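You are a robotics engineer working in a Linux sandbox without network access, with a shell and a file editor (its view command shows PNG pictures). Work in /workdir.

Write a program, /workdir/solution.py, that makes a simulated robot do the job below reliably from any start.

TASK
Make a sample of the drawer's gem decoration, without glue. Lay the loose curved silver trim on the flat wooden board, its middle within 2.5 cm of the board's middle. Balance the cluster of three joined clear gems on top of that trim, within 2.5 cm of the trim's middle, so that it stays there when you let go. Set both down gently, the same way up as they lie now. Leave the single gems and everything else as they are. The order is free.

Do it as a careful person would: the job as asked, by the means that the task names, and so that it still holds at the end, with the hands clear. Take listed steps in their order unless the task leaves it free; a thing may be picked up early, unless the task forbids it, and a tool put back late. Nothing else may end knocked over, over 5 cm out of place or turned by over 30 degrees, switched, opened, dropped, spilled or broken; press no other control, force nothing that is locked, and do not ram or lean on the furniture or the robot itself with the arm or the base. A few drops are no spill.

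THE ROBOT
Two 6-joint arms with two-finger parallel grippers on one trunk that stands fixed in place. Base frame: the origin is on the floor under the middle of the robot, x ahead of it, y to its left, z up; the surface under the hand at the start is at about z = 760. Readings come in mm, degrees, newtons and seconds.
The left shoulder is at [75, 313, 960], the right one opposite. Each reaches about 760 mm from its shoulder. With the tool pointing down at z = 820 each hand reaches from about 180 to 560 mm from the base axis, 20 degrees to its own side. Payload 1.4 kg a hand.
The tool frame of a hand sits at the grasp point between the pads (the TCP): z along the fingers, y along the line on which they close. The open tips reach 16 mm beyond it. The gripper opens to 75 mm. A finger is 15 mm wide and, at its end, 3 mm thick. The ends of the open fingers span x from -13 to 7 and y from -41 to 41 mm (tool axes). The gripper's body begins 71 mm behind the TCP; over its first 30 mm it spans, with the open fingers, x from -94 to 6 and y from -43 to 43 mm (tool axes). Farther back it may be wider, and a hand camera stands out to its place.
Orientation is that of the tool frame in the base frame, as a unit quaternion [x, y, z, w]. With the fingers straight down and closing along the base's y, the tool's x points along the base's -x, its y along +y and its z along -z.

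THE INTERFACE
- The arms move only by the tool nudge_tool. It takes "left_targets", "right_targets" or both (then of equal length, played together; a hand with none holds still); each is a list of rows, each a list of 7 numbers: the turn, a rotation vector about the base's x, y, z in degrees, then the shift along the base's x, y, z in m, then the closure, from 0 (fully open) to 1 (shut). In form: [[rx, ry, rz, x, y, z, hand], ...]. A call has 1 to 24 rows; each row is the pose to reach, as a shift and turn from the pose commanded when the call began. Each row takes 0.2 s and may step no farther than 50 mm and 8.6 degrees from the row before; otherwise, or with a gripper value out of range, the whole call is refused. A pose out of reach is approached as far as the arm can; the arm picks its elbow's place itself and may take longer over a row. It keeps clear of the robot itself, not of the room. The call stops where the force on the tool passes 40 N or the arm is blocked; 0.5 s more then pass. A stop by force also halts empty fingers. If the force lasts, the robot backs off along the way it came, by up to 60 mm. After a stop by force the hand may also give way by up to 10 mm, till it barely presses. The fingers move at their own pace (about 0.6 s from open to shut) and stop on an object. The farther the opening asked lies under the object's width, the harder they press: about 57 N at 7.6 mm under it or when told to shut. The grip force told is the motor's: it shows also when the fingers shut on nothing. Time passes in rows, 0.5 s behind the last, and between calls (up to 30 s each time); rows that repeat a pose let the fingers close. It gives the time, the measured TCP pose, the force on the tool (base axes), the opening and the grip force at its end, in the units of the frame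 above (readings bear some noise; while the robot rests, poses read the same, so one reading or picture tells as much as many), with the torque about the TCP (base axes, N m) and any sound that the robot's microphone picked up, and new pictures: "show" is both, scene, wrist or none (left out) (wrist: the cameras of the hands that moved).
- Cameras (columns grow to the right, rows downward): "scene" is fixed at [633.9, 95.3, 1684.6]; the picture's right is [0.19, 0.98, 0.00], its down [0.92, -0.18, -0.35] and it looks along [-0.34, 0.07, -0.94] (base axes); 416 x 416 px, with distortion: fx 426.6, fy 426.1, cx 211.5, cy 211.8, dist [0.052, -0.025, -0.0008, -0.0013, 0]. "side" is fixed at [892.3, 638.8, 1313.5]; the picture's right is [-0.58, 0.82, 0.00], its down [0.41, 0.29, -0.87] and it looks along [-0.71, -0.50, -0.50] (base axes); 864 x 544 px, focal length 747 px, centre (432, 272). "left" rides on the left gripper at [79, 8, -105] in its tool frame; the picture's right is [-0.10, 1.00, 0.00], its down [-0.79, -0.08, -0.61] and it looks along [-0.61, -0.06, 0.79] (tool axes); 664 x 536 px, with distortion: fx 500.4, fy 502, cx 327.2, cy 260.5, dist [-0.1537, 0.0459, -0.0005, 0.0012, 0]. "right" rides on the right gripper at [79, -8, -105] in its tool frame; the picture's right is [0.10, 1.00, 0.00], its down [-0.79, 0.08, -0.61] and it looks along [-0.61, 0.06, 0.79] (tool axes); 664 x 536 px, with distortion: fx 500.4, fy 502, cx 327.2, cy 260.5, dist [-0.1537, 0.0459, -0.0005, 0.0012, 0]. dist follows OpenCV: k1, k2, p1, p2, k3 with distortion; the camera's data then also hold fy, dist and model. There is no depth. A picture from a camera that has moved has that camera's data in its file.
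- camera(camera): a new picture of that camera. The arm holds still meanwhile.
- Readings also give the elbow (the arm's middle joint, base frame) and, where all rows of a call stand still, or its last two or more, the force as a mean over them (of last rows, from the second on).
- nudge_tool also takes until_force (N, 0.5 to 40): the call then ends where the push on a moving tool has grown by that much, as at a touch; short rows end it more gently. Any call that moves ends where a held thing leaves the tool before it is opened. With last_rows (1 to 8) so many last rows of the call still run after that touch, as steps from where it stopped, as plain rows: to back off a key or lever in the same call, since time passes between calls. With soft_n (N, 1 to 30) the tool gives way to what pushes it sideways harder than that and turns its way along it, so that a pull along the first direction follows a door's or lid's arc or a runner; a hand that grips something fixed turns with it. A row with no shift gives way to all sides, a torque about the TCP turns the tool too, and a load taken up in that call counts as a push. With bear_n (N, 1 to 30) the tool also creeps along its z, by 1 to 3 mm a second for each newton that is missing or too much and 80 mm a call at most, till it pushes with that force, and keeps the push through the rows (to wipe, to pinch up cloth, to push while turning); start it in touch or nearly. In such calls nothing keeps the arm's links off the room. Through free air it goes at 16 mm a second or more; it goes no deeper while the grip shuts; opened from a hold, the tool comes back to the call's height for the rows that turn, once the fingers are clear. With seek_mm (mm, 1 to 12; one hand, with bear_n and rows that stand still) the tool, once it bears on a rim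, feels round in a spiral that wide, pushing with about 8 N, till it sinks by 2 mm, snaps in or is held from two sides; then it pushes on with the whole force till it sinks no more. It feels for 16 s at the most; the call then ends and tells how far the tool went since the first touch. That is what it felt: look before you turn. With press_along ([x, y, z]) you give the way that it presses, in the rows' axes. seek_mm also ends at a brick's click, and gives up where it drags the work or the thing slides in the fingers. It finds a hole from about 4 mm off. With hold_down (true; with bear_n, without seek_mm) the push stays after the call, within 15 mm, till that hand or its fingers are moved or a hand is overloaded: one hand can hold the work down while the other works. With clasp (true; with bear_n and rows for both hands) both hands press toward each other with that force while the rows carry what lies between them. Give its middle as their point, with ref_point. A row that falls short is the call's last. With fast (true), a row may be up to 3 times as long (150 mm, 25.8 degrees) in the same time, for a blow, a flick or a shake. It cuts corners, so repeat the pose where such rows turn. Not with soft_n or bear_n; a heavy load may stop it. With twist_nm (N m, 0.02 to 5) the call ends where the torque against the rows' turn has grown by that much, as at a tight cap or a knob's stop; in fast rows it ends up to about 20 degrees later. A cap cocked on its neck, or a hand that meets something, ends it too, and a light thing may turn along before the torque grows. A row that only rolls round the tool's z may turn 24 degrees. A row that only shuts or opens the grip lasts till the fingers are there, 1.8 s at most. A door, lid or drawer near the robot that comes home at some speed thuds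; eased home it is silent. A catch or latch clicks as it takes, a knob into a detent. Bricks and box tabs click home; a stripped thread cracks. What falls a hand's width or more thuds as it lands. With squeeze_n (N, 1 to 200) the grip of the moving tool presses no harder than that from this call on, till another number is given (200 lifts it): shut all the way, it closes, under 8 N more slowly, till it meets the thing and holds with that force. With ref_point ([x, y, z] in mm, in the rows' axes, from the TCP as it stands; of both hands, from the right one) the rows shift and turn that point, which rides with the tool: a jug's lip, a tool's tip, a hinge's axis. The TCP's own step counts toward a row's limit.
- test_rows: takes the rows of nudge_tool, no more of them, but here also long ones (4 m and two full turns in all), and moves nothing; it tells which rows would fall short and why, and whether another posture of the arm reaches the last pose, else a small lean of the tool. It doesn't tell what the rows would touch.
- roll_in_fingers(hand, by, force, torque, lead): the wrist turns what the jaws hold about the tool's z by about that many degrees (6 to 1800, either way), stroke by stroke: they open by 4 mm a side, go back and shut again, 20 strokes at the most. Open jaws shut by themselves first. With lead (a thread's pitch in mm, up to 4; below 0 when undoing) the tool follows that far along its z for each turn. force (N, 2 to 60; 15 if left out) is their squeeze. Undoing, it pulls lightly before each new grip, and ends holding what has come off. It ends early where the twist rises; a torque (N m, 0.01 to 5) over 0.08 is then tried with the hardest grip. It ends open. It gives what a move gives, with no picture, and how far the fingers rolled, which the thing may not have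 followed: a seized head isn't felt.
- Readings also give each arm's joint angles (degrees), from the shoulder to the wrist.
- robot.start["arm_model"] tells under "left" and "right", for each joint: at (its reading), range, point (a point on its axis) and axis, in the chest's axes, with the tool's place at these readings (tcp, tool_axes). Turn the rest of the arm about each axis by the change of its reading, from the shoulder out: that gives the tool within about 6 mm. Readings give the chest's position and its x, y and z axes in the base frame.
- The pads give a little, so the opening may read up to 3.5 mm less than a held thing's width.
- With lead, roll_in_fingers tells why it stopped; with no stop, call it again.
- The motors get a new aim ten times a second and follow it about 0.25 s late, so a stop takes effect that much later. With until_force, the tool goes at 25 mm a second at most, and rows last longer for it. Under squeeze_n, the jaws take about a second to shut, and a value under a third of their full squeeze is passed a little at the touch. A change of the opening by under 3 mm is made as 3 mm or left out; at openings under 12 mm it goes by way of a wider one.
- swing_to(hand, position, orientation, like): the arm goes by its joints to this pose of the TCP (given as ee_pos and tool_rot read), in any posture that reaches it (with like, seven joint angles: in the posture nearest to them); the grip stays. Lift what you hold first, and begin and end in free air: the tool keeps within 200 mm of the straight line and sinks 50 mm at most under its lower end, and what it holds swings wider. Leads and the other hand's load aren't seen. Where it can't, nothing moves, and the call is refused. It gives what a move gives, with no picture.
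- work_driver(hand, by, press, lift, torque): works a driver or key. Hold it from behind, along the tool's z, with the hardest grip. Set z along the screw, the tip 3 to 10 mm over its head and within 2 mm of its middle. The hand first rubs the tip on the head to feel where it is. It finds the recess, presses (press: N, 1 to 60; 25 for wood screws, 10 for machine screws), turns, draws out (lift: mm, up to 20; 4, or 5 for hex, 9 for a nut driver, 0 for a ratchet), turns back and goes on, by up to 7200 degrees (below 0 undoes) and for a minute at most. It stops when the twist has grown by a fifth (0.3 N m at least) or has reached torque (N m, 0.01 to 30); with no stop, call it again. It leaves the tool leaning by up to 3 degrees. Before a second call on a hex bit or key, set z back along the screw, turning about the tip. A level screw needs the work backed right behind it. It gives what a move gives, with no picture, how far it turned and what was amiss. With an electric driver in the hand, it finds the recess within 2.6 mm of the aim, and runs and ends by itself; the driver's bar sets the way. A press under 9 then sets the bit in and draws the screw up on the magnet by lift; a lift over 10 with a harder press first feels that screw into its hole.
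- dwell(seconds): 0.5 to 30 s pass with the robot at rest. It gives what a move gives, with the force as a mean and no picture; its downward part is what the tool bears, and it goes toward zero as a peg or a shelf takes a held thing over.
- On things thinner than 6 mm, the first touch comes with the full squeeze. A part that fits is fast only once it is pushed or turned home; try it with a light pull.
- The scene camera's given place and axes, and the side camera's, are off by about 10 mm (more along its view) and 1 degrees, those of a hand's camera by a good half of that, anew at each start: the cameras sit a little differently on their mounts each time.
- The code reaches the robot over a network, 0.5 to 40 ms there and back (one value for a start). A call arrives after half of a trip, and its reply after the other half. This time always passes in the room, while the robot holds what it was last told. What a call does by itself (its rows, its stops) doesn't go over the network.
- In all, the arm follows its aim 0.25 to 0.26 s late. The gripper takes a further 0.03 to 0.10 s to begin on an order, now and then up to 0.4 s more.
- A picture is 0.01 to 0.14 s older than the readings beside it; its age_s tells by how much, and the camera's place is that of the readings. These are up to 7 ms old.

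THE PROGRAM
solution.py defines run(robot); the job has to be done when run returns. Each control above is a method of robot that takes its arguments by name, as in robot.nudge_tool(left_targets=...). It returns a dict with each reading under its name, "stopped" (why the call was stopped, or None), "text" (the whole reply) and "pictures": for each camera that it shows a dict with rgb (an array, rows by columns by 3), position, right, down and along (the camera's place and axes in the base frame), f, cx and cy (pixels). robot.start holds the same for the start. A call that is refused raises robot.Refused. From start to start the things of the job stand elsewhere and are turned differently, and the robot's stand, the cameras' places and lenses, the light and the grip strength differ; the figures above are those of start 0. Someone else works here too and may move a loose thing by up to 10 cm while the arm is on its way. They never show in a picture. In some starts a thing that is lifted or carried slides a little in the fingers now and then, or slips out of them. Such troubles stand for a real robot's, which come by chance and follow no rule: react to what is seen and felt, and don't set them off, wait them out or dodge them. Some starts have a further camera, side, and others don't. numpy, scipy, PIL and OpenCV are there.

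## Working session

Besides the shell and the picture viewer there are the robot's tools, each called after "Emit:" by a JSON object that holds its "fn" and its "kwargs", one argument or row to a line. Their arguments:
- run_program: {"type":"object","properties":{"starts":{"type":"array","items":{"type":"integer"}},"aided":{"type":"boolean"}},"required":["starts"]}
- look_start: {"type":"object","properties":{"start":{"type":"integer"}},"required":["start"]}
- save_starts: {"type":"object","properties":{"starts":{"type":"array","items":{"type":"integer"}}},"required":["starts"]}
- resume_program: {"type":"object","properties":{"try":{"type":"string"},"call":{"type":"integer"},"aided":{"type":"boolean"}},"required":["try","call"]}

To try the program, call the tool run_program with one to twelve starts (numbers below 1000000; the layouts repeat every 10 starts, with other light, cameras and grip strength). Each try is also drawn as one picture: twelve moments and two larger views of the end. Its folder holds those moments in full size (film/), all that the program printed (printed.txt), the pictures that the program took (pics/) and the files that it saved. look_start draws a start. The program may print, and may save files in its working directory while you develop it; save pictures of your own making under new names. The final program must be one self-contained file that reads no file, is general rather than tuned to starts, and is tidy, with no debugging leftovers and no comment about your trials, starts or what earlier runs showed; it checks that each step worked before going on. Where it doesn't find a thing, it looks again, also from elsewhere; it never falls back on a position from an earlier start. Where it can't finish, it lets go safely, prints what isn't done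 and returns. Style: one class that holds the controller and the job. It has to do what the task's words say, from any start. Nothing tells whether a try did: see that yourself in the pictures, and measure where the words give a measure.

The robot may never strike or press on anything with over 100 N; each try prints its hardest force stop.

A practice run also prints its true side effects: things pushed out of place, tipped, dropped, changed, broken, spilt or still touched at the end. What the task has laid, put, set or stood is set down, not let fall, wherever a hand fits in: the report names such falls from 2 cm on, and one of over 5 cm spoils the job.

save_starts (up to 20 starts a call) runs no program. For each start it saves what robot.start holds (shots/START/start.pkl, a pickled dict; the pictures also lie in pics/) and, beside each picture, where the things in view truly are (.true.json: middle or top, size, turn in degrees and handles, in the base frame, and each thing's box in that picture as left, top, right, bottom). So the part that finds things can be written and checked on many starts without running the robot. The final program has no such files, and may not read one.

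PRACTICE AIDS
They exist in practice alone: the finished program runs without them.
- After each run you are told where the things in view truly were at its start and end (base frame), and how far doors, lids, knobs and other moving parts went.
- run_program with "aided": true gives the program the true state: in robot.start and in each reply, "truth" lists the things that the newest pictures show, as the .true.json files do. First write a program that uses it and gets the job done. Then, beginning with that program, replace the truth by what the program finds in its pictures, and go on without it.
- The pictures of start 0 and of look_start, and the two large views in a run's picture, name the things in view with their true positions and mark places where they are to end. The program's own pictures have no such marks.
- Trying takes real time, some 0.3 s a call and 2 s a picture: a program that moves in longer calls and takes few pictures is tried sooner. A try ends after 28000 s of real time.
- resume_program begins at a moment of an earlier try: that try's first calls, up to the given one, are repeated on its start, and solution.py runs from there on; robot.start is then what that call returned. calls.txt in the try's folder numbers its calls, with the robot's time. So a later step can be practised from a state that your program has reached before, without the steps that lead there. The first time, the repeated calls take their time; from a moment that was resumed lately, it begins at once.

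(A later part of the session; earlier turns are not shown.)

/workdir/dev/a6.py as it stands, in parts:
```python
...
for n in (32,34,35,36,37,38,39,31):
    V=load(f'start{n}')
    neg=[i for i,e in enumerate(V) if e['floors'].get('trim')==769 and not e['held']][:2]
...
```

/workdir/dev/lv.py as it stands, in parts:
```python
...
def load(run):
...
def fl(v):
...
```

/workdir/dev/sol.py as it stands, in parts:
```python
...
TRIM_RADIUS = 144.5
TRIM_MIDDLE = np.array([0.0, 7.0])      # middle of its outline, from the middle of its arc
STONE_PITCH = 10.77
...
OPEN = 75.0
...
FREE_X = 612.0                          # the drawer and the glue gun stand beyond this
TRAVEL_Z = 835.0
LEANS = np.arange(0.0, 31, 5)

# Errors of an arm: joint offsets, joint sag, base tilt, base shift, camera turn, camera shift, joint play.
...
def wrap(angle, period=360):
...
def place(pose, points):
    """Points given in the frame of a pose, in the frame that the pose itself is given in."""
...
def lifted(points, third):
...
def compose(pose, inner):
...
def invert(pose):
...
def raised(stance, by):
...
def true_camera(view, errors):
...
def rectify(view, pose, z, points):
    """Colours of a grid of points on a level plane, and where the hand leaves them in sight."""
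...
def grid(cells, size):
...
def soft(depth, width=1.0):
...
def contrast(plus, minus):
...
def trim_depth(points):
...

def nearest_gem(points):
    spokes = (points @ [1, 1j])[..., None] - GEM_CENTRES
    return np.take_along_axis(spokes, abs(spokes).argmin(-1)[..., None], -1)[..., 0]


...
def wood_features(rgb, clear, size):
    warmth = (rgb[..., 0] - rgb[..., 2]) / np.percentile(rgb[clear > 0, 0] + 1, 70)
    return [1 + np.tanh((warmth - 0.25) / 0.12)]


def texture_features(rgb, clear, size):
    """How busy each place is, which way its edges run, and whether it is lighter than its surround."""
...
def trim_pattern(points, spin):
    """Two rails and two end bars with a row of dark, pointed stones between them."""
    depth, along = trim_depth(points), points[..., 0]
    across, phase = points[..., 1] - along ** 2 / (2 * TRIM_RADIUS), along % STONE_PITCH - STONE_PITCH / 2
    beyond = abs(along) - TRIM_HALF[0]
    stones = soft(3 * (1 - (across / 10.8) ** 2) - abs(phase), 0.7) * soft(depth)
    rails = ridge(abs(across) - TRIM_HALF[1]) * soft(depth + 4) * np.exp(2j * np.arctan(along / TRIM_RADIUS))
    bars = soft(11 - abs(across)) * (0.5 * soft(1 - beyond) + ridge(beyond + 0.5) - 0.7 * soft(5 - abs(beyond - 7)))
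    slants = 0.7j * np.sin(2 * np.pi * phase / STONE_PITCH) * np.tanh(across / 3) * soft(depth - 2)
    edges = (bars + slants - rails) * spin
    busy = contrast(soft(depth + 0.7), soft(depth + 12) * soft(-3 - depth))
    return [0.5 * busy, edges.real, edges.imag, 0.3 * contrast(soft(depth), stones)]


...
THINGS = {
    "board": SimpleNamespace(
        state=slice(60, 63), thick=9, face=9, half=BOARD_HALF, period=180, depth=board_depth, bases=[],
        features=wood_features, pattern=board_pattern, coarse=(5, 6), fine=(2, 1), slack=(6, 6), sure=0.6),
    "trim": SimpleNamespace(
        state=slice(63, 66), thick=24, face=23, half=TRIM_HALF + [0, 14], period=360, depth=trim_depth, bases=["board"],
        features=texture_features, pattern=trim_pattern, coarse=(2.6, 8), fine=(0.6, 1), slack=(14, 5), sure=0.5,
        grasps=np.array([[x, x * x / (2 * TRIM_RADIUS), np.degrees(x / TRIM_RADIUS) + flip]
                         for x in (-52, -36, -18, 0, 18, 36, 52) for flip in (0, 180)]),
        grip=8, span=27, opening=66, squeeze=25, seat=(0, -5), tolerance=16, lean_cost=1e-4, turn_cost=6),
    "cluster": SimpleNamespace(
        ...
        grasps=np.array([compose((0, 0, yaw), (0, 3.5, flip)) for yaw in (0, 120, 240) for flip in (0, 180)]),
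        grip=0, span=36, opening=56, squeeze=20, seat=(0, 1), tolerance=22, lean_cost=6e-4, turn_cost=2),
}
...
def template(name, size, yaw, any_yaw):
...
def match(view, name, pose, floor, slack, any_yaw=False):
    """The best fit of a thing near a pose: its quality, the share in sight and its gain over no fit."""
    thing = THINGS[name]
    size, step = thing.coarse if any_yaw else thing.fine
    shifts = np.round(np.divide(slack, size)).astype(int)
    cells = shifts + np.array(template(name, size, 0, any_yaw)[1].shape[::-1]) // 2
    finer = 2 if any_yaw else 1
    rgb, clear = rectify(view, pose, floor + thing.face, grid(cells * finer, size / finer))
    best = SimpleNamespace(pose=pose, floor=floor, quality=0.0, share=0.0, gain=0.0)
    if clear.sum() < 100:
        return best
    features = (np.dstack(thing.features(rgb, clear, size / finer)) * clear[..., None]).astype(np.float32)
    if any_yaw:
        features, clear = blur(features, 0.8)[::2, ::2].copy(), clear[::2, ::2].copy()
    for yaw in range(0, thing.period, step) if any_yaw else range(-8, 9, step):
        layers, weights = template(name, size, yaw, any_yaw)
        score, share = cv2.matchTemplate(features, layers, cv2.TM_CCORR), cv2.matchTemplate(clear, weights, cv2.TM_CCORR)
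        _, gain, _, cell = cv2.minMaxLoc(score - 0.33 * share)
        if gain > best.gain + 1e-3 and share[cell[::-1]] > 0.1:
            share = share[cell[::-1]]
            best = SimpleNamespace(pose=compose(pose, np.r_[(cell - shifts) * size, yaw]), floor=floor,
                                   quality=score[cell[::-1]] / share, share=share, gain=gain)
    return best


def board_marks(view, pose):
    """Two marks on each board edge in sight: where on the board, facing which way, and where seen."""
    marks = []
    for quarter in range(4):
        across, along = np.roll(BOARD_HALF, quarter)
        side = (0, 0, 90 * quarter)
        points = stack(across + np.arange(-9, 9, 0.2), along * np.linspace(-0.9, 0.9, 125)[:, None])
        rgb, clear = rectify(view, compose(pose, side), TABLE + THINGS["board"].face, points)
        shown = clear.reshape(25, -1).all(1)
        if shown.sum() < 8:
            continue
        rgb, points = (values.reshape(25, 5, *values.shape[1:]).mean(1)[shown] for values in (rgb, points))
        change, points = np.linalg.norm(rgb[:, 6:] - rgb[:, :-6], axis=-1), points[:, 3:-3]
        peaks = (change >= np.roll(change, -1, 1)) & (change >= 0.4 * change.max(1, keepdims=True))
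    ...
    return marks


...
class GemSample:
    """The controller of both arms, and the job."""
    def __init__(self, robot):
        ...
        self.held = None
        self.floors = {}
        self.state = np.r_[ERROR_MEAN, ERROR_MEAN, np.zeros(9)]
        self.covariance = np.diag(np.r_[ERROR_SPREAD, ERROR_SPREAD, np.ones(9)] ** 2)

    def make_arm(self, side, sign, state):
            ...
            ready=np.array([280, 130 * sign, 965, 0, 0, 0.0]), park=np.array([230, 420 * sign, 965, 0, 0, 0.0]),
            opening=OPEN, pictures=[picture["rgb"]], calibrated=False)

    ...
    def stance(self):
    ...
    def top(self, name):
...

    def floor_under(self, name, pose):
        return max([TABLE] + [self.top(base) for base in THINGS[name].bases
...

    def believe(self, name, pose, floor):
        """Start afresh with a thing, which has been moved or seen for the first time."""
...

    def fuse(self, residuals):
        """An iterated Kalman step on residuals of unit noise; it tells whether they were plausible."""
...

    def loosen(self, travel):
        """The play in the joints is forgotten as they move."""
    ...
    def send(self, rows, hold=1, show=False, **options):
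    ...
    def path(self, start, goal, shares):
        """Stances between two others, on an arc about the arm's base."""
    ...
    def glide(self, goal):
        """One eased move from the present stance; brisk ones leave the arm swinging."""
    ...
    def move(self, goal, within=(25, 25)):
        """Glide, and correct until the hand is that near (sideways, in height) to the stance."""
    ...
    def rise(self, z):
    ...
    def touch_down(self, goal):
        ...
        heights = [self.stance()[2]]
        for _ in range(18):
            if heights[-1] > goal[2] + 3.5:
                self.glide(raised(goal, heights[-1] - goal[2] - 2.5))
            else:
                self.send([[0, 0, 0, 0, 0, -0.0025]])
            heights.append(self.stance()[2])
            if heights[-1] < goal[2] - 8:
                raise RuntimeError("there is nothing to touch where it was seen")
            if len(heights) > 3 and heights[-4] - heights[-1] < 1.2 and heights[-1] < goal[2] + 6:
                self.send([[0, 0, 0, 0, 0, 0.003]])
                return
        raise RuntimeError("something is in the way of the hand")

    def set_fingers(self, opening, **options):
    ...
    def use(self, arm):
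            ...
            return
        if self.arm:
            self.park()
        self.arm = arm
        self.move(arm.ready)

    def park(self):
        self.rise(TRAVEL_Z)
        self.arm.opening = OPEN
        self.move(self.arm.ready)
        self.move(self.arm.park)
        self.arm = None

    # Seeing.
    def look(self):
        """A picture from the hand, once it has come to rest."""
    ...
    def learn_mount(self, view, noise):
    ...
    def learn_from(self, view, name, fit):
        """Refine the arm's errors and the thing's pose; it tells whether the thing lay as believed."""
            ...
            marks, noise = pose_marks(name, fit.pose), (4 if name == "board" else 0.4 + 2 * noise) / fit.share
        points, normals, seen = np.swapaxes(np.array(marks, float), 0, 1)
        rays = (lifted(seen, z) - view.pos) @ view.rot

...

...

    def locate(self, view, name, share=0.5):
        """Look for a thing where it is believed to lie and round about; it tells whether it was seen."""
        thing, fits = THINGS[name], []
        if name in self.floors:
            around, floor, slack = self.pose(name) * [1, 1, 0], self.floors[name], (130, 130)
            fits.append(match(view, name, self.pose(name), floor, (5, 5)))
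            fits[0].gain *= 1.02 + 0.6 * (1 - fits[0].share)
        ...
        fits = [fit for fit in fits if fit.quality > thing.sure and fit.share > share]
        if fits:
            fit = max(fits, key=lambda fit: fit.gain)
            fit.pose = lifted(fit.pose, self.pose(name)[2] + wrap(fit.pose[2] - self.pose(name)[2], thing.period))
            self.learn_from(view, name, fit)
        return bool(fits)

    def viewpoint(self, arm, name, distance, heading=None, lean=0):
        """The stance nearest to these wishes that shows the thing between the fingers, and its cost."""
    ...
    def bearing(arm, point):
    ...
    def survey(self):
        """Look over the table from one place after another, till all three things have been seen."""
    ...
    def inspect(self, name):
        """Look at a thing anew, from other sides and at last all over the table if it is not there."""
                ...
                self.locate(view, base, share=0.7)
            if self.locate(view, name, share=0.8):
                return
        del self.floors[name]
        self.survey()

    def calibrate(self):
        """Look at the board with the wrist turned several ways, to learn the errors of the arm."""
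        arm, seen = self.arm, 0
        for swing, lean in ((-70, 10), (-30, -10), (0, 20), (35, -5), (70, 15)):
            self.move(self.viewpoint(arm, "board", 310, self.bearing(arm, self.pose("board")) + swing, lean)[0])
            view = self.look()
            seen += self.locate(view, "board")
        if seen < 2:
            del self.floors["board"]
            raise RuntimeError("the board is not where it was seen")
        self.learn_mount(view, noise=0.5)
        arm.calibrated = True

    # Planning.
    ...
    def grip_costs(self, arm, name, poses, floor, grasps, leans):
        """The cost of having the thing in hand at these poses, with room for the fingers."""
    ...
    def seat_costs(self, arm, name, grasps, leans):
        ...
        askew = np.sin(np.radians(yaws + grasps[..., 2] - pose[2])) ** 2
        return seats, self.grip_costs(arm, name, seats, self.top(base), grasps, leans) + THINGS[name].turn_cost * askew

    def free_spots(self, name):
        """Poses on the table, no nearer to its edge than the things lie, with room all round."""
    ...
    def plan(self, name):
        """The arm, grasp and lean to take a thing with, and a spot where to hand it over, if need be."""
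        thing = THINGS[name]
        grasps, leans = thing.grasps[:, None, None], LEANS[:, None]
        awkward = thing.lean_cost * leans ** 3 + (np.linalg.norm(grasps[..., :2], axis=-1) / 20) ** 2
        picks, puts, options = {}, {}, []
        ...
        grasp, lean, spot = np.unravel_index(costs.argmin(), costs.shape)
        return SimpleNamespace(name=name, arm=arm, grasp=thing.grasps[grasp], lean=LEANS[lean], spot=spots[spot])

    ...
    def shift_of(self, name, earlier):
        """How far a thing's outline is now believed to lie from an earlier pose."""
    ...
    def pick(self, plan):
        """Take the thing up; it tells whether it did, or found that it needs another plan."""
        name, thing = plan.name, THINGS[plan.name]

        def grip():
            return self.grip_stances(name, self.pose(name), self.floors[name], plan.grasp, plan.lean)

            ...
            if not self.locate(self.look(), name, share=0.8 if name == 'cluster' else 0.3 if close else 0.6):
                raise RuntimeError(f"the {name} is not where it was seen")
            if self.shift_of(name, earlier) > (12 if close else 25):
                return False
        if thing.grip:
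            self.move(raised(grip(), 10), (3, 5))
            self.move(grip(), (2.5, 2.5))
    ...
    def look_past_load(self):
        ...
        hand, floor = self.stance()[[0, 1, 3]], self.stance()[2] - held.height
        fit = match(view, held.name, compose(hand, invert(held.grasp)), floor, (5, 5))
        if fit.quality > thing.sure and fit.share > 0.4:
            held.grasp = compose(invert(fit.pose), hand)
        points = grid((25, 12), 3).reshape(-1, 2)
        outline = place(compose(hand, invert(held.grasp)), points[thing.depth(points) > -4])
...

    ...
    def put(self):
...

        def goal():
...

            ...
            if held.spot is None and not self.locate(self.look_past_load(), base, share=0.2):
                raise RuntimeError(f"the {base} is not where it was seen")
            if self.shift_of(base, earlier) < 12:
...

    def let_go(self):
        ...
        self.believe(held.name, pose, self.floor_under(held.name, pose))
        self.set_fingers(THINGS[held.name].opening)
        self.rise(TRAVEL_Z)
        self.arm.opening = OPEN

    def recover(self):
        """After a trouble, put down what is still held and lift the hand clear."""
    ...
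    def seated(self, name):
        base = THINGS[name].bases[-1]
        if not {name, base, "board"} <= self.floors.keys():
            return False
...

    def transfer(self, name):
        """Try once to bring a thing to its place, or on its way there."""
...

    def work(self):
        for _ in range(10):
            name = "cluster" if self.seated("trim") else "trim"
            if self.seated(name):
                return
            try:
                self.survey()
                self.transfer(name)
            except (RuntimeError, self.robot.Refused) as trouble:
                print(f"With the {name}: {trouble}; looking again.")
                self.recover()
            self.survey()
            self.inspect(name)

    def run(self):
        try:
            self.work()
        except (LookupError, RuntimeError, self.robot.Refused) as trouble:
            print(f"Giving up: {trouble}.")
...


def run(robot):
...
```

View /tmp/s.png

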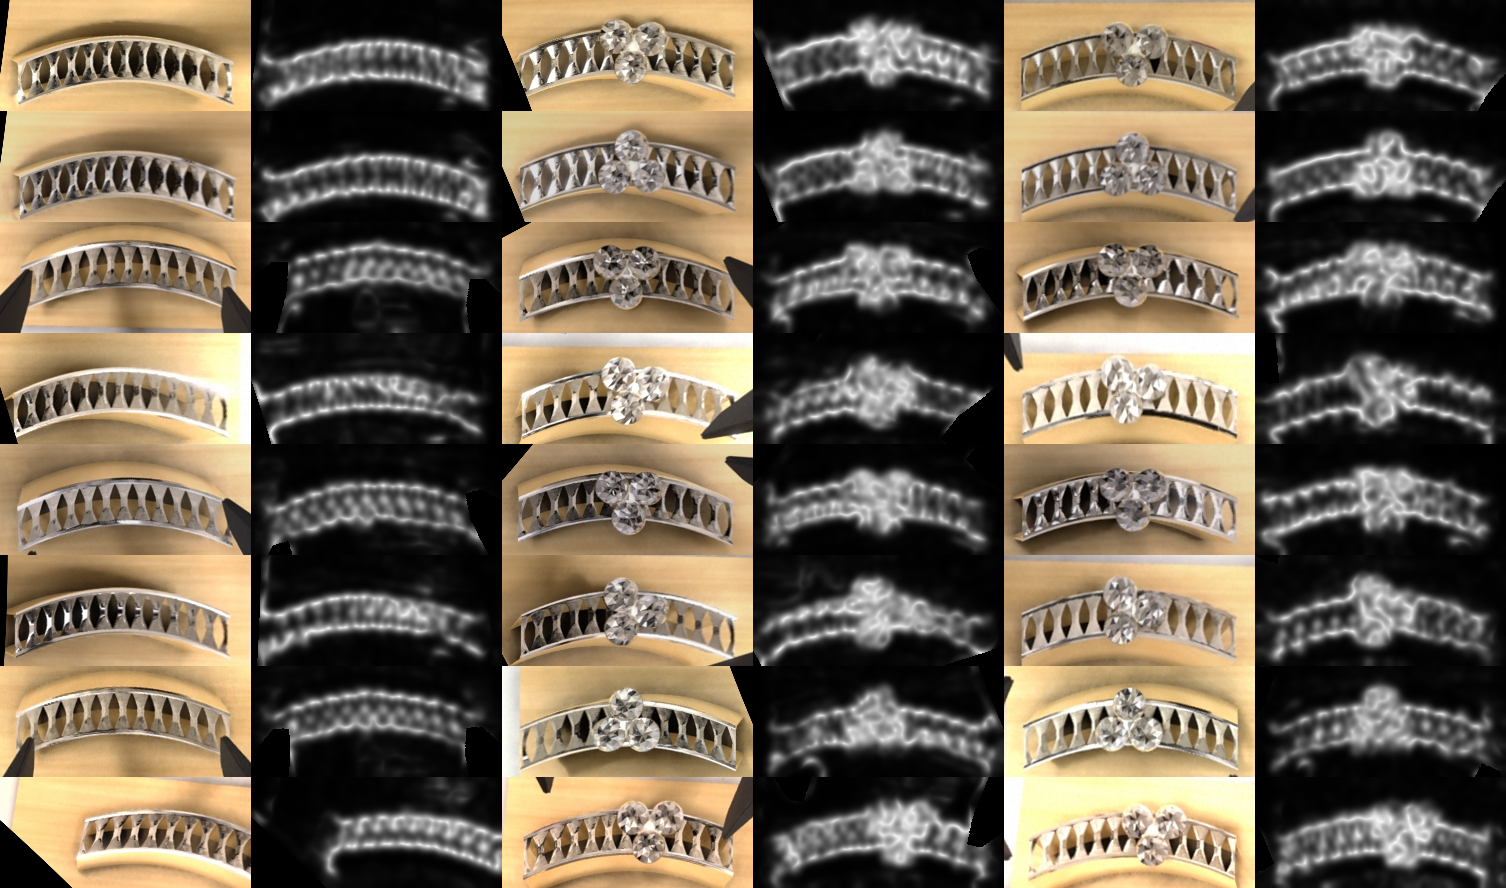

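```bash
cd /workdir && cat > dev/a7.py <<'E'
from lv import *
np.set_printoptions(precision=2,suppress=True,linewidth=220)
def profile(v,pose,floor):
    size=0.6
    pts=grid((125,55),size)
    rgb,clear=rectify(v,pose,floor+23,pts)
    f=texture_features(rgb,clear,size); T=trim_pattern(pts,1)
    agree=(f[1]*T[1]+f[2]*T[2]).sum(0)/((T[1]**2+T[2]**2).sum(0)+1e-3)
    k=int(2*STONE_PITCH/size)
    return np.convolve(agree,np.ones(k)/k,'same'),pts[0,:,0],clear[trim_depth(pts)>0].mean()
def edges(v,pose,floor):
    size=0.5; sh=10
    cells=sh+np.array(template('cluster',size,0,False)[1].shape[::-1])//2
    rgb,clear=rectify(v,pose,floor+2.5,grid(cells,size))
    f=(np.dstack(texture_features(rgb,clear,size))*clear[...,None]).astype('f4')
    b=0;c=0
    for yaw in range(-8,9,2):
        L,w=template('cluster',size,yaw,False)
        b=max(b,cv2.matchTemplate(f[...,1:3].copy(),L[...,1:3].copy(),cv2.TM_CCORR).max())
        c=max(c,cv2.matchTemplate(f,L,cv2.TM_CCORR).max())
    return b,c
for n in (30,32,34,35,36,37,38,39,31):
    V=load(f'start{n}')
    neg=[i for i,e in enumerate(V) if e['floors'].get('trim')==769 and not e['held']][:2]
    pos=list(range(len(V)-4,len(V)))
    if n==30: neg=neg[:1]; pos=[15,16,17,18,20,21,22]
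    for i in neg+pos:
        e=V[i]; v=fl(e['view'])
        pose=V[-1]['state'][63:66]
        p,x,sh=profile(v,pose,769)
        m=abs(x)<40
        print(n,i,'POS' if i in pos else 'neg',int(np.linalg.norm(v.pos-lifted(pose,793))),f'{sh:.2f}',np.interp([-45,-30,-15,0,15,30,45],x,p),'min %.2f at %.0f'%(p[m].min(),x[m][p[m].argmin()]),'ratio %.2f'%(p[m].min()/np.median(p[(abs(x)>25)&(abs(x)<52)])),np.array(edges(v,V[-1]['state'][66:69],793)))
E
cd dev; python a7.py
```

```text
30 10 neg 260 1.00 [0.59 0.6  0.62 0.65 0.69 0.65 0.66] min 0.59 at -32 ratio 0.93 [0.09 0.29]
30 15 POS 268 1.00 [0.9  0.94 0.39 0.12 0.37 0.81 0.82] min 0.10 at 1 ratio 0.12 [0.13 0.25]
30 16 POS 338 1.00 [ 0.78  0.83  0.33 -0.01  0.26  0.75  0.8 ] min -0.01 at 1 ratio -0.02 [0.13 0.3 ]
30 17 POS 335 1.00 [0.8  0.82 0.33 0.16 0.55 1.04 1.09] min 0.11 at -6 ratio 0.13 [0.14 0.3 ]
30 18 POS 408 1.00 [ 0.98  0.95  0.42 -0.01  0.26  0.86  0.7 ] min -0.02 at 1 ratio -0.02 [0.08 0.25]
30 20 POS 335 1.00 [0.91 0.92 0.36 0.01 0.28 0.85 0.78] min 0.01 at 0 ratio 0.01 [0.08 0.25]
30 21 POS 331 1.00 [0.88 0.88 0.47 0.02 0.28 0.86 0.76] min -0.04 at 3 ratio -0.04 [0.07 0.23]
30 22 POS 381 0.81 [0.33 0.83 0.38 0.1  0.29 0.78 0.76] min 0.07 at 2 ratio 0.10 [0.1  0.28]
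32 11 neg 267 1.00 [0.85 0.88 0.79 0.77 0.77 0.73 0.72] min 0.70 at 35 ratio 0.90 [0.07 0.25]
32 12 neg 202 1.00 [0.6  0.66 0.69 0.77 0.84 0.83 0.7 ] min 0.62 at -40 ratio 0.92 [0.1  0.25]
32 17 POS 196 0.98 [0.74 0.75 0.56 0.06 0.28 0.38 0.45] min 0.05 at -1 ratio 0.09 [0.12 0.25]
32 18 POS 226 1.00 [0.65 0.75 0.44 0.03 0.15 0.89 0.99] min -0.00 at 10 ratio -0.01 [0.15 0.25]
32 19 POS 263 1.00 [0.77 0.77 0.47 0.05 0.38 0.83 0.95] min 0.04 at 1 ratio 0.06 [0.09 0.32]
32 20 POS 335 1.00 [0.99 0.97 0.62 0.06 0.38 0.8  0.86] min 0.06 at 0 ratio 0.07 [0.13 0.25]
34 13 neg 266 1.00 [0.48 0.48 0.41 0.33 0.26 0.28 0.31] min 0.25 at 19 ratio 0.65 [0.07 0.31]
34 14 neg 199 1.00 [0.38 0.31 0.28 0.31 0.33 0.31 0.26] min 0.27 at -19 ratio 0.86 [0.11 0.36]
34 27 POS 195 1.00 [0.87 0.94 0.55 0.06 0.25 0.71 0.78] min 0.03 at 2 ratio 0.04 [0.14 0.22]
34 28 POS 224 1.00 [0.71 0.78 0.6  0.04 0.31 0.98 1.  ] min 0.00 at 2 ratio 0.00 [0.18 0.29]
34 29 POS 259 1.00 [0.99 0.98 0.6  0.03 0.35 0.99 0.99] min 0.01 at 2 ratio 0.01 [0.08 0.29]
34 30 POS 334 1.00 [ 1.09  1.05  0.57 -0.03  0.27  0.9   0.82] min -0.04 at 2 ratio -0.05 [0.13 0.23]
35 14 neg 252 1.00 [ 0.01  0.01 -0.14 -0.24 -0.15 -0.    0.03] min -0.24 at 0 ratio -12.11 [0.1  0.27]
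35 15 neg 195 0.85 [ 0.06  0.01 -0.12 -0.17 -0.11 -0.09 -0.09] min -0.18 at 2 ratio 76.63 [0.08 0.23]
35 31 POS 184 0.99 [ 0.67  0.65  0.27 -0.11  0.28  0.79  0.72] min -0.11 at 0 ratio -0.16 [0.12 0.26]
35 32 POS 212 1.00 [0.69 0.8  0.33 0.02 0.37 0.76 0.66] min 0.02 at -1 ratio 0.02 [0.09 0.26]
35 33 POS 253 1.00 [ 0.78  0.69  0.3  -0.04  0.18  0.48  0.46] min -0.05 at -1 ratio -0.08 [0.11 0.27]
35 34 POS 323 1.00 [ 0.79  0.73  0.2  -0.15  0.29  0.76  0.73] min -0.16 at -1 ratio -0.21 [0.1  0.24]
36 10 neg 270 1.00 [0.87 0.87 0.88 0.9  0.87 0.86 0.7 ] min 0.76 at 40 ratio 0.88 [0.05 0.22]
36 11 neg 219 1.00 [1.06 0.94 0.79 0.67 0.57 0.45 0.39] min 0.37 at 38 ratio 0.55 [0.02 0.18]
36 16 POS 203 0.93 [0.68 0.64 0.42 0.09 0.25 0.57 0.42] min 0.08 at 1 ratio 0.14 [0.12 0.32]
36 17 POS 234 1.00 [1.11 1.08 0.49 0.03 0.32 0.52 0.45] min 0.02 at -1 ratio 0.02 [0.14 0.33]
36 18 POS 279 1.00 [1.   1.09 0.56 0.07 0.4  0.99 0.96] min 0.06 at -1 ratio 0.06 [0.11 0.28]
36 19 POS 345 1.00 [0.84 0.79 0.36 0.06 0.34 0.75 0.57] min 0.05 at 5 ratio 0.06 [0.11 0.28]
37 10 neg 253 1.00 [0.47 0.65 0.73 0.77 0.8  0.79 0.66] min 0.51 at -40 ratio 0.79 [0.11 0.3 ]
37 11 neg 196 0.94 [0.51 0.63 0.61 0.72 0.77 0.72 0.59] min 0.57 at -40 ratio 0.91 [0.1  0.29]
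37 16 POS 187 1.00 [0.61 0.66 0.26 0.03 0.26 0.85 0.85] min 0.03 at 1 ratio 0.04 [0.15 0.27]
37 17 POS 215 0.98 [0.57 0.7  0.23 0.02 0.31 0.74 0.6 ] min 0.02 at 0 ratio 0.03 [0.14 0.34]
37 18 POS 257 1.00 [ 0.73  0.74  0.39 -0.05  0.16  0.6   0.68] min -0.06 at 2 ratio -0.09 [0.14 0.29]
37 19 POS 326 1.00 [ 0.72  0.78  0.34 -0.03  0.27  0.87  0.74] min -0.04 at 1 ratio -0.05 [0.1  0.28]
38 11 neg 256 1.00 [1.02 0.98 0.92 0.89 0.81 0.47 0.2 ] min 0.22 at 40 ratio 0.28 [0.05 0.23]
38 12 neg 206 1.00 [0.91 0.94 0.94 0.77 0.6  0.43 0.47] min 0.41 at 33 ratio 0.54 [0.06 0.24]
38 17 POS 187 1.00 [0.79 0.74 0.41 0.07 0.32 0.35 0.37] min 0.06 at -1 ratio 0.10 [0.11 0.3 ]
38 18 POS 222 1.00 [0.79 0.82 0.49 0.1  0.36 0.78 0.8 ] min 0.09 at -1 ratio 0.11 [0.14 0.21]
38 19 POS 266 1.00 [0.87 0.96 0.58 0.04 0.45 0.86 0.83] min 0.03 at -1 ratio 0.03 [0.1 0.3]
38 20 POS 332 1.00 [ 1.03  0.99  0.5  -0.02  0.33  0.3   0.1 ] min -0.06 at -2 ratio -0.09 [0.1  0.29]
39 10 neg 279 1.00 [0.19 0.16 0.15 0.18 0.2  0.23 0.31] min 0.13 at -20 ratio 0.61 [0.05 0.21]
39 11 neg 224 0.86 [ 0.15  0.14 -0.03 -0.05  0.07  0.14  0.24] min -0.07 at -5 ratio -0.45 [0.03 0.17]
39 21 POS 198 1.00 [0.53 0.8  0.32 0.13 0.39 0.7  0.66] min 0.13 at -1 ratio 0.20 [0.15 0.24]
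39 22 POS 231 1.00 [0.74 0.82 0.37 0.26 0.52 1.02 1.02] min 0.22 at -8 ratio 0.26 [0.14 0.27]
39 23 POS 263 1.00 [0.72 0.83 0.4  0.04 0.46 0.85 0.75] min 0.04 at -1 ratio 0.05 [0.13 0.28]
39 24 POS 338 1.00 [0.64 1.   0.35 0.06 0.45 0.94 0.97] min 0.06 at -1 ratio 0.06 [0.13 0.25]
31 23 neg 267 1.00 [-0.05  0.15  0.61  0.72  0.61  0.32  0.15] min -0.03 at -40 ratio -0.21 [0.07 0.31]
31 24 neg 199 0.91 [-0.05  0.19  0.35  0.37  0.33  0.18  0.01] min -0.06 at -39 ratio -1.11 [0.08 0.28]
31 60 POS 203 0.97 [0.75 0.84 0.79 0.36 0.06 0.5  0.71] min -0.00 at 11 ratio -0.01 [0.05 0.28]
31 61 POS 233 1.00 [0.92 0.86 0.87 0.38 0.14 0.33 0.67] min 0.12 at 14 ratio 0.16 [0.04 0.18]
31 62 POS 274 1.00 [0.54 0.69 0.75 0.5  0.11 0.65 1.  ] min 0.07 at 11 ratio 0.11 [0.06 0.21]
31 63 POS 344 1.00 [0.71 0.83 0.92 0.59 0.17 0.55 0.95] min 0.17 at 14 ratio 0.22 [0.04 0.22]
```

```bash
cd /workdir && cp dev/sol.py dev/sol_v1.py && python - <<'E'
s=open('dev/sol.py').read()
def rep(a,b,n=1):
    global s
    assert s.count(a)==n,(a,s.count(a))
    s=s.replace(a,b)
rep("TRAVEL_Z = 835.0\nLEANS = np.arange(0.0, 31, 5)\n","TRAVEL_Z = 830.0\n")
s=s.replace("STONE_PITCH","HOLE_PITCH")
rep("""    warmth = (rgb[..., 0] - rgb[..., 2]) / np.percentile(rgb[clear > 0, 0] + 1, 70)
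    return [1 + np.tanh((warmth - 0.25) / 0.12)]""",'''    """Whether each place is yellower than the table, which holds in an overexposed picture too."""
    green, yellow = rgb[..., 1], rgb[..., 1] - rgb[..., 2]
    bright = (clear > 0) & (green >= 0.6 * np.percentile(green[clear > 0], 90))
    return [2 * soft(yellow - np.clip(np.percentile(yellow[bright], 30), -10, 18) - 20, 10)]''')
rep("a row of dark, pointed stones between them","a row of pointed holes between them")
rep("    stones = soft(","    holes = soft(")
rep("contrast(soft(depth), stones)","contrast(soft(depth), holes)")
rep("""        grasps=np.array([[x, x * x / (2 * TRIM_RADIUS), np.degrees(x / TRIM_RADIUS) + flip]
                         for x in (-52, -36, -18, 0, 18, 36, 52) for flip in (0, 180)]),
        grip=8, span=27, opening=66, squeeze=25, seat=(0, -5), tolerance=16, lean_cost=1e-4, turn_cost=6),""",
"""        grasps=np.array([on_arc(x) + [0, 0, flip] for x in (-52, -36, -18, 0, 18, 36, 52) for flip in (0, 180)]),
        leans={0: 0, 5: 0, 10: 0.1, 15: 0.3, 20: 0.8, 25: 1.6, 30: 2.7},
        grip=8, span=27, opening=66, squeeze=25, seat=(0, -6), tolerance=18),""")
rep("""        grip=0, span=36, opening=56, squeeze=20, seat=(0, 1), tolerance=22, lean_cost=6e-4, turn_cost=2),""",
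"""        leans={0: 0, 5: 4}, grip=0, span=36, opening=56, squeeze=20, seat=(0, 1), tolerance=22),""")
rep("""def nearest_gem(points):""","""def on_arc(along):
    return np.array([along, along ** 2 / (2 * TRIM_RADIUS), np.degrees(along / TRIM_RADIUS)])


def nearest_gem(points):""")
rep("""    best = SimpleNamespace(pose=pose, floor=floor, quality=0.0, share=0.0, gain=0.0)""","""    best = SimpleNamespace(pose=pose, floor=floor, quality=0.0, share=0.0, gain=-1.0)""")
rep("""        if gain > best.gain + 1e-3 and share[cell[::-1]] > 0.1:
            share = share[cell[::-1]]""","""        if gain > best.gain:
            share = max(share[cell[::-1]], 0.1)""")
rep("""def board_marks(view, pose):""",'''def covered_place(view, pose, floor):
    """How far along the trim something on top hides its pattern; None if it shows all along."""
    size, window = 0.6, 36
    points = grid((108, 50), size)
    rgb, clear = rectify(view, pose, floor + THINGS["trim"].face, points)
    if clear[trim_depth(points) > 0].mean() < 0.9:
        return None
    seen, expected = np.array(texture_features(rgb, clear, size)[1:3]), np.array(trim_pattern(points, 1)[1:3])
    shown, along = (np.convolve(values, np.ones(window) / window, "valid")
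                    for values in ((seen * expected).sum((0, 1)) / (expected ** 2).sum((0, 1)), points[0, :, 0]))
    beside = np.minimum(np.maximum.accumulate(shown), np.maximum.accumulate(shown[::-1])[::-1])
    hidden = (beside - shown > 0.3) & (shown < 0.4 * beside)
    return along[hidden].mean() if hidden.any() else None


def board_marks(view, pose):''')
rep("        self.floors = {}\n","        self.floors = {}\n        self.unsure = set()\n")
rep("opening=OPEN, pictures=[picture[\"rgb\"]], calibrated=False)","opening=OPEN, pictures=[picture[\"rgb\"]], calibrated=False, parked=False)")
rep("""        for _ in range(18):
            if heights[-1] > goal[2] + 3.5:
                self.glide(raised(goal, heights[-1] - goal[2] - 2.5))
            else:
                self.send([[0, 0, 0, 0, 0, -0.0025]])
            heights.append(self.stance()[2])
            if heights[-1] < goal[2] - 8:
                raise RuntimeError("there is nothing to touch where it was seen")
            if len(heights) > 3 and heights[-4] - heights[-1] < 1.2 and heights[-1] < goal[2] + 6:
                self.send([[0, 0, 0, 0, 0, 0.003]])
                return
        raise RuntimeError("something is in the way of the hand")""","""        while len(heights) < 24:
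            if heights[-1] > goal[2] + 3.5:
                self.glide(raised(goal, heights[-1] - goal[2] - 2.5))
            else:
                self.send([[0, 0, 0, 0, 0, -0.0025]])
            heights.append(self.stance()[2])
            if heights[-1] < goal[2] - 8:
                raise RuntimeError("there is nothing to touch where it was seen")
            stalls = 3 if heights[-1] < goal[2] + 2 else 6
            if len(heights) > stalls and np.ptp(heights[-stalls - 1:]) < 0.4 * stalls:
                self.send([[0, 0, 0, 0, 0, 0.0025 * stalls - 0.004]])
                return
        raise RuntimeError("the hand does not come to rest")""")
rep("""        if self.arm:
            self.park()
        self.arm = arm
        self.move(arm.ready)

    def park(self):
        self.rise(TRAVEL_Z)
        self.arm.opening = OPEN
        self.move(self.arm.ready)
        self.move(self.arm.park)
        self.arm = None
""","""        for other in self.arms:
            if other is not arm and not other.parked:
                self.arm = other
                self.rise(TRAVEL_Z)
                self.move(other.park)
                other.parked = True
        self.arm, arm.parked = arm, False
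        self.move(arm.ready)
""")
rep("""        points, normals, seen = np.swapaxes""","""        noise *= 1 if view.arm.calibrated else 8
        points, normals, seen = np.swapaxes""")
rep("""        if fits:
            fit = max(fits, key=lambda fit: fit.gain)
            fit.pose = lifted(fit.pose, self.pose(name)[2] + wrap(fit.pose[2] - self.pose(name)[2], thing.period))
            self.learn_from(view, name, fit)
        return bool(fits)
""",'''        if not fits:
            return name == "cluster" and "trim" in self.floors and self.locate_on_trim(view)
        fit = max(fits, key=lambda fit: fit.gain)
        fit.pose = lifted(fit.pose, self.pose(name)[2] + wrap(fit.pose[2] - self.pose(name)[2], thing.period))
        self.learn_from(view, name, fit)
        return True

    def locate_on_trim(self, view):
        """The clear cluster hardly stands out against the trim, but it hides a stretch of the trim's pattern."""
        along = covered_place(view, self.pose("trim"), self.floors["trim"]) if self.seated("trim") else None
        if along is not None:
            rough = lifted(place(self.pose("trim"), on_arc(along)), self.pose("cluster")[2])
            self.believe("cluster", match(view, "cluster", rough, self.top("trim"), (5, 5)).pose, self.top("trim"))
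        return along is not None
''')
rep("""            if self.locate(view, name, share=0.8):
                return
        del self.floors[name]
        self.survey()""","""            if self.locate(view, name, share=0.9):
                return
        del self.floors[name]
        self.survey()""")
rep("""        arm, seen = self.arm, 0
        for swing, lean in ((-70, 10), (-30, -10), (0, 20), (35, -5), (70, 15)):
            self.move(self.viewpoint(arm, "board", 310, self.bearing(arm, self.pose("board")) + swing, lean)[0])
            view = self.look()
            seen += self.locate(view, "board")
        if seen < 2:
            del self.floors["board"]
            raise RuntimeError("the board is not where it was seen")
        self.learn_mount(view, noise=0.5)
        arm.calibrated = True
""","""        arm, views = self.arm, []
        for swing, lean in ((-70, 10), (-30, -10), (0, 20), (35, -5), (70, 15)):
            self.move(self.viewpoint(arm, "board", 310, self.bearing(arm, self.pose("board")) + swing, lean)[0])
            view = self.look()
            if self.locate(view, "board"):
                views.append(view)
        if len(views) < 3:
            self.unsure.add("board")
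            raise RuntimeError("the board is not where it was seen")
        self.learn_mount(view, noise=0.5)
        arm.calibrated = True
        for view in views:
            self.loosen(np.inf)
            view.pos, view.rot = true_camera(view, self.state[arm.state])
            self.locate(view, "board")
""")
rep('''to learn the errors of the arm."""''','''to learn the errors of the arm.

        The views are used twice: loosely at first, so that no one of them can mislead, and then in full.
        """''')
rep("+ THINGS[name].turn_cost * askew","+ 6 * askew")
rep("""        grasps, leans = thing.grasps[:, None, None], LEANS[:, None]
        awkward = thing.lean_cost * leans ** 3 + (np.linalg.norm(grasps[..., :2], axis=-1) / 20) ** 2""",
"""        grasps, (leans, lean_costs) = thing.grasps[:, None, None], np.array([*thing.leans.items()], float).T[..., None]
        awkward = lean_costs + (np.linalg.norm(grasps[..., :2], axis=-1) / 20) ** 2""")
rep("lean=LEANS[lean]","lean=leans[lean, 0]")
rep("""        plan.grasp = compose(invert(self.pose(name)), self.stance()[[0, 1, 3]]) * [1, 0, 0] + plan.grasp * [0, 1, 1] \\
            if name == "trim" else plan.grasp
""","")
rep("""        fit = match(view, held.name, compose(hand, invert(held.grasp)), floor, (5, 5))
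        if fit.quality > thing.sure and fit.share > 0.4:
            held.grasp = compose(invert(fit.pose), hand)
""","""        if held.name == "cluster":
            fit = match(view, held.name, compose(hand, invert(held.grasp)), floor, (5, 5))
            if fit.quality > thing.sure and fit.share > 0.4:
                held.grasp = compose(invert(fit.pose), hand)
""")
rep("""        self.set_fingers(THINGS[held.name].opening)
        self.rise(TRAVEL_Z)
        self.arm.opening = OPEN
""","""        self.unsure.add(held.name)
        self.set_fingers(OPEN)
        self.rise(TRAVEL_Z)
""")
rep("""        if not {name, base, "board"} <= self.floors.keys():""","""        if name in self.unsure or not {name, base} <= self.floors.keys():""")
a=s.index("    def work(self):"); b=s.index("    def run(self):")
s=s[:a]+'''    def work(self):
        """Look at what has been handled or missed, and take up the next step that is not done."""
        for _ in range(14):
            try:
                self.survey()
                for name in THINGS:
                    if name in self.unsure:
                        self.inspect(name)
                        self.unsure.remove(name)
                left = [name for name in ("trim", "cluster") if not self.seated(name)]
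                if not left:
                    return
                self.transfer(left[0])
            except (RuntimeError, self.robot.Refused) as trouble:
                print(f"Trouble: {trouble}; looking again.")
                self.recover()

'''+s[b:]
rep("""                raise RuntimeError(f"the {name} is not where it was seen")
            if self.shift_of(name""","""                raise self.lost(name)
            if self.shift_of(name""")
rep("""                raise RuntimeError(f"the {base} is not where it was seen")""","""                raise self.lost(base)""")
rep("""            self.unsure.add("board")
            raise RuntimeError("the board is not where it was seen")""","""            raise self.lost("board")""")
rep("""    def fuse(self, residuals):""",'''    def lost(self, name):
        self.unsure.add(name)
        return RuntimeError(f"the {name} is not where it was seen")

    def fuse(self, residuals):''')
rep("""        name, thing = plan.name, THINGS[plan.name]

        def grip():""","""        name, thing = plan.name, THINGS[plan.name]

        def grip():""")
rep("""        if thing.grip:
            self.move(raised(grip(), 10), (3, 5))""","""        self.unsure.add(name)
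        if thing.grip:
            self.move(raised(grip(), 10), (3, 5))""")
open('dev/sol.py','w').write(s)
E
cat dev/sol.py dev/debug.py > solution.py; python -c "
import sys; sys.path.insert(0,'dev'); import sol"; cat dev/tplan.py | head -50
```

```text
import sys; sys.path.insert(0,'dev')
from sol import *
import pickle,time
np.set_printoptions(precision=1,suppress=True,linewidth=170)
L=[((346,73,-102),(518,146),(385,-109,135)),((294,199,64),(454,16),(340,-181,-113)),((403,164,-6),(503,-60),(437,3,-83)),((375,275,87),(539,98),(447,-76,-14)),((491,230,-172),(564,30),(487,-112,91)),((283,131,78),(451,78),(373,-145,18)),((382,122,105),(520,-49),(421,-100,-175)),((290,100,-90),(436,126),(269,-46,2)),((367,131,-91),(497,-34),(308,-173,-98)),((333,70,81),(519,124),(471,-95,100)),((382,122,105),(595,-108),(421,-100,-175)),((491,230,-172),(640,-30),(487,-112,91)),((375,275,87),(539,98),(447,-176,-14))]
st=pickle.load(open('shots/0/start.pkl','rb'))
for i,(b,t,c) in enumerate(L):
    g=GemSample(SimpleNamespace(start=st)); g.believe('board',b,760); g.believe('trim',(t[0],t[1]-7,0),760); g.believe('cluster',(c[0],c[1],c[2]+180),760)
    g.arm=g.arms[0]
    for name in('trim','cluster'):
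        for leg in range(3):
            t0=time.time(); p=g.plan(name); p.arm.calibrated=True; g.arm=p.arm
            s=g.grip_stances(name,g.pose(name),760,p.grasp,p.lean); q=g.readings_for(p.arm,s)[2]
            out=f'{i} {name} {p.arm.side} grasp {p.grasp} lean {p.lean} q {q.round()} look cost {g.viewpoint(p.arm,name,230,s[3],p.lean)[1]:.1f}'
            if p.spot is not None: print(out,'SPOT',p.spot,round(time.time()-t0,1)); g.believe(name,p.spot,760); continue
            seats,costs=g.seat_costs(p.arm,name,p.grasp,p.lean); k=costs.argmin(); base=THINGS[name].bases[-1]
            print(out,'seat cost %.1f askew %.0f'%(costs[k],wrap(seats[k,2]+p.grasp[2]-g.pose(base)[2],180)),round(time.time()-t0,1)); g.believe(name,seats[k],g.top(base)); break
    print('     calib',[[round(g.viewpoint(a,'board',310,g.bearing(a,g.pose('board'))+s,l)[1],1) for s,l in((-70,10),(-30,-10),(0,20),(35,-5),(70,15))] for a in g.arms])
```

```bash
cd /workdir && python - <<'E'
s=open('dev/sol.py').read()
def rep(a,b,n=1):
    global s
    assert s.count(a)==n,(a,s.count(a))
    s=s.replace(a,b)
rep("""    if clear[trim_depth(points) > 0].mean() < 0.9:
        return None""","""    if not clear[(trim_depth(points) > 0) & (abs(points[..., 0]) < 50)].all():
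        return None""")
rep("""            return name == "cluster" and "trim" in self.floors and self.locate_on_trim(view)
""","""            return False
""")
rep("""        thing, fits = THINGS[name], []
""","""        thing, fits = THINGS[name], []
        if name == "cluster" and self.lies_on(name, "trim") and self.locate_on_trim(view):
            return True
""")
rep(""" if self.seated("trim") else None
""","""
""")
rep("""    def floor_under(self, name, pose):""","""    def lies_on(self, name, base):
        return base in self.floors and self.floors.get(name) == self.top(base)

    def floor_under(self, name, pose):""")
rep("""        if name in self.unsure or not {name, base} <= self.floors.keys():
            return False
        middles = {other: place(self.pose(other), TRIM_MIDDLE * (other == "trim")) for other in (name, base)}
        return (self.floors[name] == self.top(base)
                and np.linalg.norm(middles[name] - middles[base]) < THINGS[name].tolerance)""",
"""        upper, lower = (place(self.pose(other), TRIM_MIDDLE * (other == "trim")) for other in (name, base))
        return name not in self.unsure and self.lies_on(name, base) and np.linalg.norm(upper - lower) < THINGS[name].tolerance""")
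open('dev/sol.py','w').write(s)
E
cat dev/sol.py dev/debug.py > solution.py; OMP_NUM_THREADS=1 python dev/tplan.py | grep -v calib | cut -c1-170
```

```text
0 trim left grasp [0. 0. 0.] lean 5.0 q [18. 63. 52. 59. 91. 18.] look cost 0.0 seat cost 0.0 askew 0 3.9
0 cluster left grasp [  3.   -1.8 240. ] lean 0.0 q [  57.   65.   50.   64.   89. -108.] look cost 0.9 seat cost 0.0 askew 0 0.9
1 trim left grasp [0. 0. 0.] lean 5.0 q [35. 64. 50. 61. 92. 35.] look cost 0.0 seat cost 0.0 askew 0 4.0
1 cluster right grasp [0.  3.5 0. ] lean 0.0 q [ 29.  29. 117.  33.  90. -38.] look cost 0.0 SPOT [ 290. -150.   67.] 2.4
1 cluster left grasp [ -3.   -1.7 120. ] lean 0.0 q [  68.   61.   58.   60.   89. -105.] look cost 0.3 seat cost 0.0 askew 0 0.9
2 trim left grasp [-18.    1.1  -7.1] lean 25.0 q [ 43.  63.  52.  42. 104.  34.] look cost 0.0 seat cost 0.1 askew -7 4.0
2 cluster left grasp [ -3.   -1.7 120. ] lean 0.0 q [ 44.  55.  70.  54.  89. -99.] look cost 0.0 seat cost 0.0 askew 0 0.5
3 trim left grasp [0. 0. 0.] lean 15.0 q [24. 62. 55. 49. 96. 23.] look cost 0.0 seat cost 0.0 askew 0 2.3
3 cluster right grasp [  0.    3.5 180. ] lean 0.0 q [26. 56. 68. 55. 89. 40.] look cost 0.0 SPOT [ 350. -120.  166.] 1.2
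3 cluster left grasp [  3.   -1.8 240. ] lean 0.0 q [51. 62. 56. 61. 89. 97.] look cost 0.5 seat cost 0.0 askew 0 0.5
4 trim left grasp [0. 0. 0.] lean 25.0 q [ 31.  68.  44.  45. 102.  29.] look cost 0.0 seat cost 0.0 askew 0 2.2
4 cluster right grasp [  0.    3.5 180. ] lean 0.0 q [ 29.  59.  63.  57.  90. -62.] look cost 0.0 SPOT [410. -60. 271.] 0.8
4 cluster left grasp [ -3.   -1.7 300. ] lean 0.0 q [ 51.  59.  62.  58.  89. -98.] look cost 0.3 seat cost 0.0 askew 0 0.4
5 trim left grasp [0. 0. 0.] lean 0.0 q [28. 59. 60. 60. 89. 28.] look cost 0.0 seat cost 0.0 askew 0 2.4
5 cluster right grasp [  3.   -1.8 240. ] lean 0.0 q [ 32.  36. 106.  37.  90. -46.] look cost 0.0 seat cost 3.0 askew 30 0.4
6 trim right grasp [0. 0. 0.] lean 20.0 q [29. 56. 66. 39. 99. 28.] look cost 0.0 seat cost 0.1 askew 0 2.8
6 cluster right grasp [ -3.   -1.7 300. ] lean 0.0 q [23. 43. 93. 43. 89. 78.] look cost 0.0 seat cost 1.6 askew 15 0.4
7 trim left grasp [0. 0. 0.] lean 0.0 q [23. 51. 77. 52. 89. 23.] look cost 0.0 seat cost 0.0 askew 0 2.3
7 cluster left grasp [0.  3.5 0. ] lean 0.0 q [  66.   38.  102.   39.   89. -112.] look cost 0.4 seat cost 0.0 askew 0 0.5
8 trim right grasp [0. 0. 0.] lean 20.0 q [ 32.  53.  71.  37. 100.  31.] look cost 0.0 seat cost 0.0 askew 0 2.7
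8 cluster right grasp [  3.   -1.8 420. ] lean 0.0 q [  37.   18.  136.   26.   90. -105.] look cost 0.0 seat cost 1.9 askew 30 0.4
9 trim left grasp [0. 0. 0.] lean 10.0 q [21. 59. 59. 51. 93. 21.] look cost 0.0 seat cost 0.0 askew 0 2.6
9 cluster right grasp [0.  3.5 0. ] lean 0.0 q [ 21.  50.  80.  49.  89. 101.] look cost 0.0 seat cost 0.0 askew 0 0.5
10 trim right grasp [-18.    1.1  -7.1] lean 30.0 q [ 23.  54.  72.  26. 104.  27.] look cost 0.1 seat cost 0.1 askew -7 2.4
10 cluster right grasp [ -3.   -1.7 300. ] lean 0.0 q [23. 43. 93. 43. 89. 78.] look cost 0.0 seat cost 1.6 askew 15 0.5Traceback (most recent call last):
  File "/workdir/dev/tplan.py", line 12, in <module>
    t0=time.time(); p=g.plan(name); p.arm.calibrated=True; g.arm=p.arm
                      ~~~~~~^^^^^^
  File "/workdir/dev/sol.py", line 787, in plan
    raise LookupError(f"the {name} or its place is out of reach")
LookupError: the trim or its place is out of reach
```

```bash
cd /workdir && for n in 4 5 8; do grep 'locate trim True' runs/010_start3$n/trace.txt | head -4 | cut -c1-100; echo; done; cat > dev/a8.py <<'E'
import sys; sys.path.insert(0,'dev')
from sol import *
import pickle
np.set_printoptions(precision=1,suppress=True,linewidth=170)
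st=pickle.load(open('shots/0/start.pkl','rb'))
b,t,c=((491,230,-172),(640,-30),(487,-112,91))
g=GemSample(SimpleNamespace(start=st)); g.believe('board',b,760); g.believe('trim',(t[0],t[1]-7,0),760); g.believe('cluster',(c[0],c[1],c[2]+180),760)
th=THINGS['trim']; gr=th.grasps[::2,None,None]; leans=np.arange(0,51,5.)[:,None]
for a in g.arms:
    print(g.grip_costs(a,'trim',g.pose('trim'),760,gr,leans)[...,0])
sp=g.free_spots('trim'); print(sp[:,:2].tolist())
print(g.grip_costs(g.arms[1],'trim',sp,760,gr,leans).min(-1))
print(g.grip_costs(g.arms[0],'trim',sp,760,gr,leans).min((0,1)))
E
python dev/a8.py
```

```text
 locate trim True pose=[570.6  29.4   1. ] floor=760.0 err=[6.6 6.4 1. ] z=772.0 tilt=0 [4.9s]
 locate trim True pose=[550.8  26.   -5. ] floor=760.0 err=[-13.2   3.   -5. ] z=772.0 tilt=0 [4.0s]
 locate trim True pose=[564.4  24.8  -1. ] floor=760.0 err=[ 0.4  1.8 -1. ] z=772.0 tilt=0 [4.6s]
 locate trim True pose=[564.4  26.4  -0.4] floor=760.0 err=[ 0.4  3.4 -0.4] z=772.0 tilt=0 [4.2s]

 locate trim True pose=[478.   62.4   5. ] floor=760.0 err=[27.  -8.6  5. ] z=772.0 tilt=0 [3.7s]
 locate trim True pose=[444.4  71.6   1.4] floor=760.0 err=[-6.6  0.6  1.4] z=772.0 tilt=0 [4.6s]
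 locate trim True pose=[527.1 110.3   4. ] floor=760.0 err=[4.1 0.3 4. ] z=772.0 tilt=0 [4.3s]
 locate trim True pose=[515.7 110.3   0. ] floor=760.0 err=[-7.3  0.3  0. ] z=772.0 tilt=0 [3.3s]

 locate trim True pose=[525.5 -21.2   8. ] floor=760.0 err=[28.5 19.8  8. ] z=772.0 tilt=0 [3.4s]
 locate trim True pose=[495.9 -35.3   0. ] floor=760.0 err=[-1.1  5.7  0. ] z=772.0 tilt=0 [3.7s]
 locate trim True pose=[496. -35.   0.] floor=760.0 err=[-1.  6.  0.] z=772.0 tilt=0 [4.2s]
 locate trim True pose=[495.7 -35.    0. ] floor=760.0 err=[-1.3  6.   0. ] z=772.0 tilt=0 [4.7s]

[[inf inf inf inf inf inf inf 2.8 1.1 0.  0. ]
 [inf inf inf inf inf inf inf inf 3.  1.2 0. ]
 [inf inf inf inf inf inf inf inf inf 3.5 1.4]
 [inf inf inf inf inf inf inf inf inf inf 4.9]
 [inf inf inf inf inf inf inf inf inf inf inf]
 [inf inf inf inf inf inf inf inf inf inf inf]
 [inf inf inf inf inf inf inf inf inf inf inf]]
[[ inf  inf  inf  inf  inf  inf  inf  3.9  1.1  0.   0. ]
 [ inf  inf  inf  inf  inf  inf  inf  6.1  2.9  1.2  0. ]
 [ inf  inf  inf  inf  inf  inf  inf  9.8  5.   3.2  1.5]
 [ inf  inf  inf  inf  inf  inf  inf  inf  7.3  5.2  3.4]
 [ inf  inf  inf  inf  inf  inf  inf  inf 13.5  8.9  7.1]
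 [ inf  inf  inf  inf  inf  inf  inf  inf  inf 13.6 10.8]
 [ inf  inf  inf  inf  inf  inf  inf  inf  inf  inf 14.5]]
[[470.0, -30.0], [500.0, -30.0], [530.0, -30.0], [470.0, 0.0], [500.0, 0.0], [530.0, 0.0], [470.0, 30.0], [500.0, 30.0], [530.0, 30.0], [470.0, 60.0], [500.0, 60.0], [530.0, 60.0], [470.0, 90.0], [500.0, 90.0], [530.0, 90.0]]
[[0.  0.  0.  0.  0.  0.  0.  0.  0.  0.  0. ]
 [0.  0.  0.  0.  0.  0.  0.  0.  0.  0.  0. ]
 [0.1 0.  0.  0.  0.  0.  0.  0.  0.  0.  0. ]
 [inf 0.1 0.  0.  0.  0.  0.  0.  0.  0.  0. ]
 [inf inf 0.  0.  0.  0.  0.  0.  0.  0.  0. ]
 [inf inf 2.  0.  0.  0.  0.  0.  0.  0.  0. ]
 [inf inf inf 0.7 0.  0.  0.  0.  0.  0.  0. ]]
[0. 0. 0. 0. 0. 0. 0. 0. 0. 0. 0. 0. 0. 0. 0.]
```

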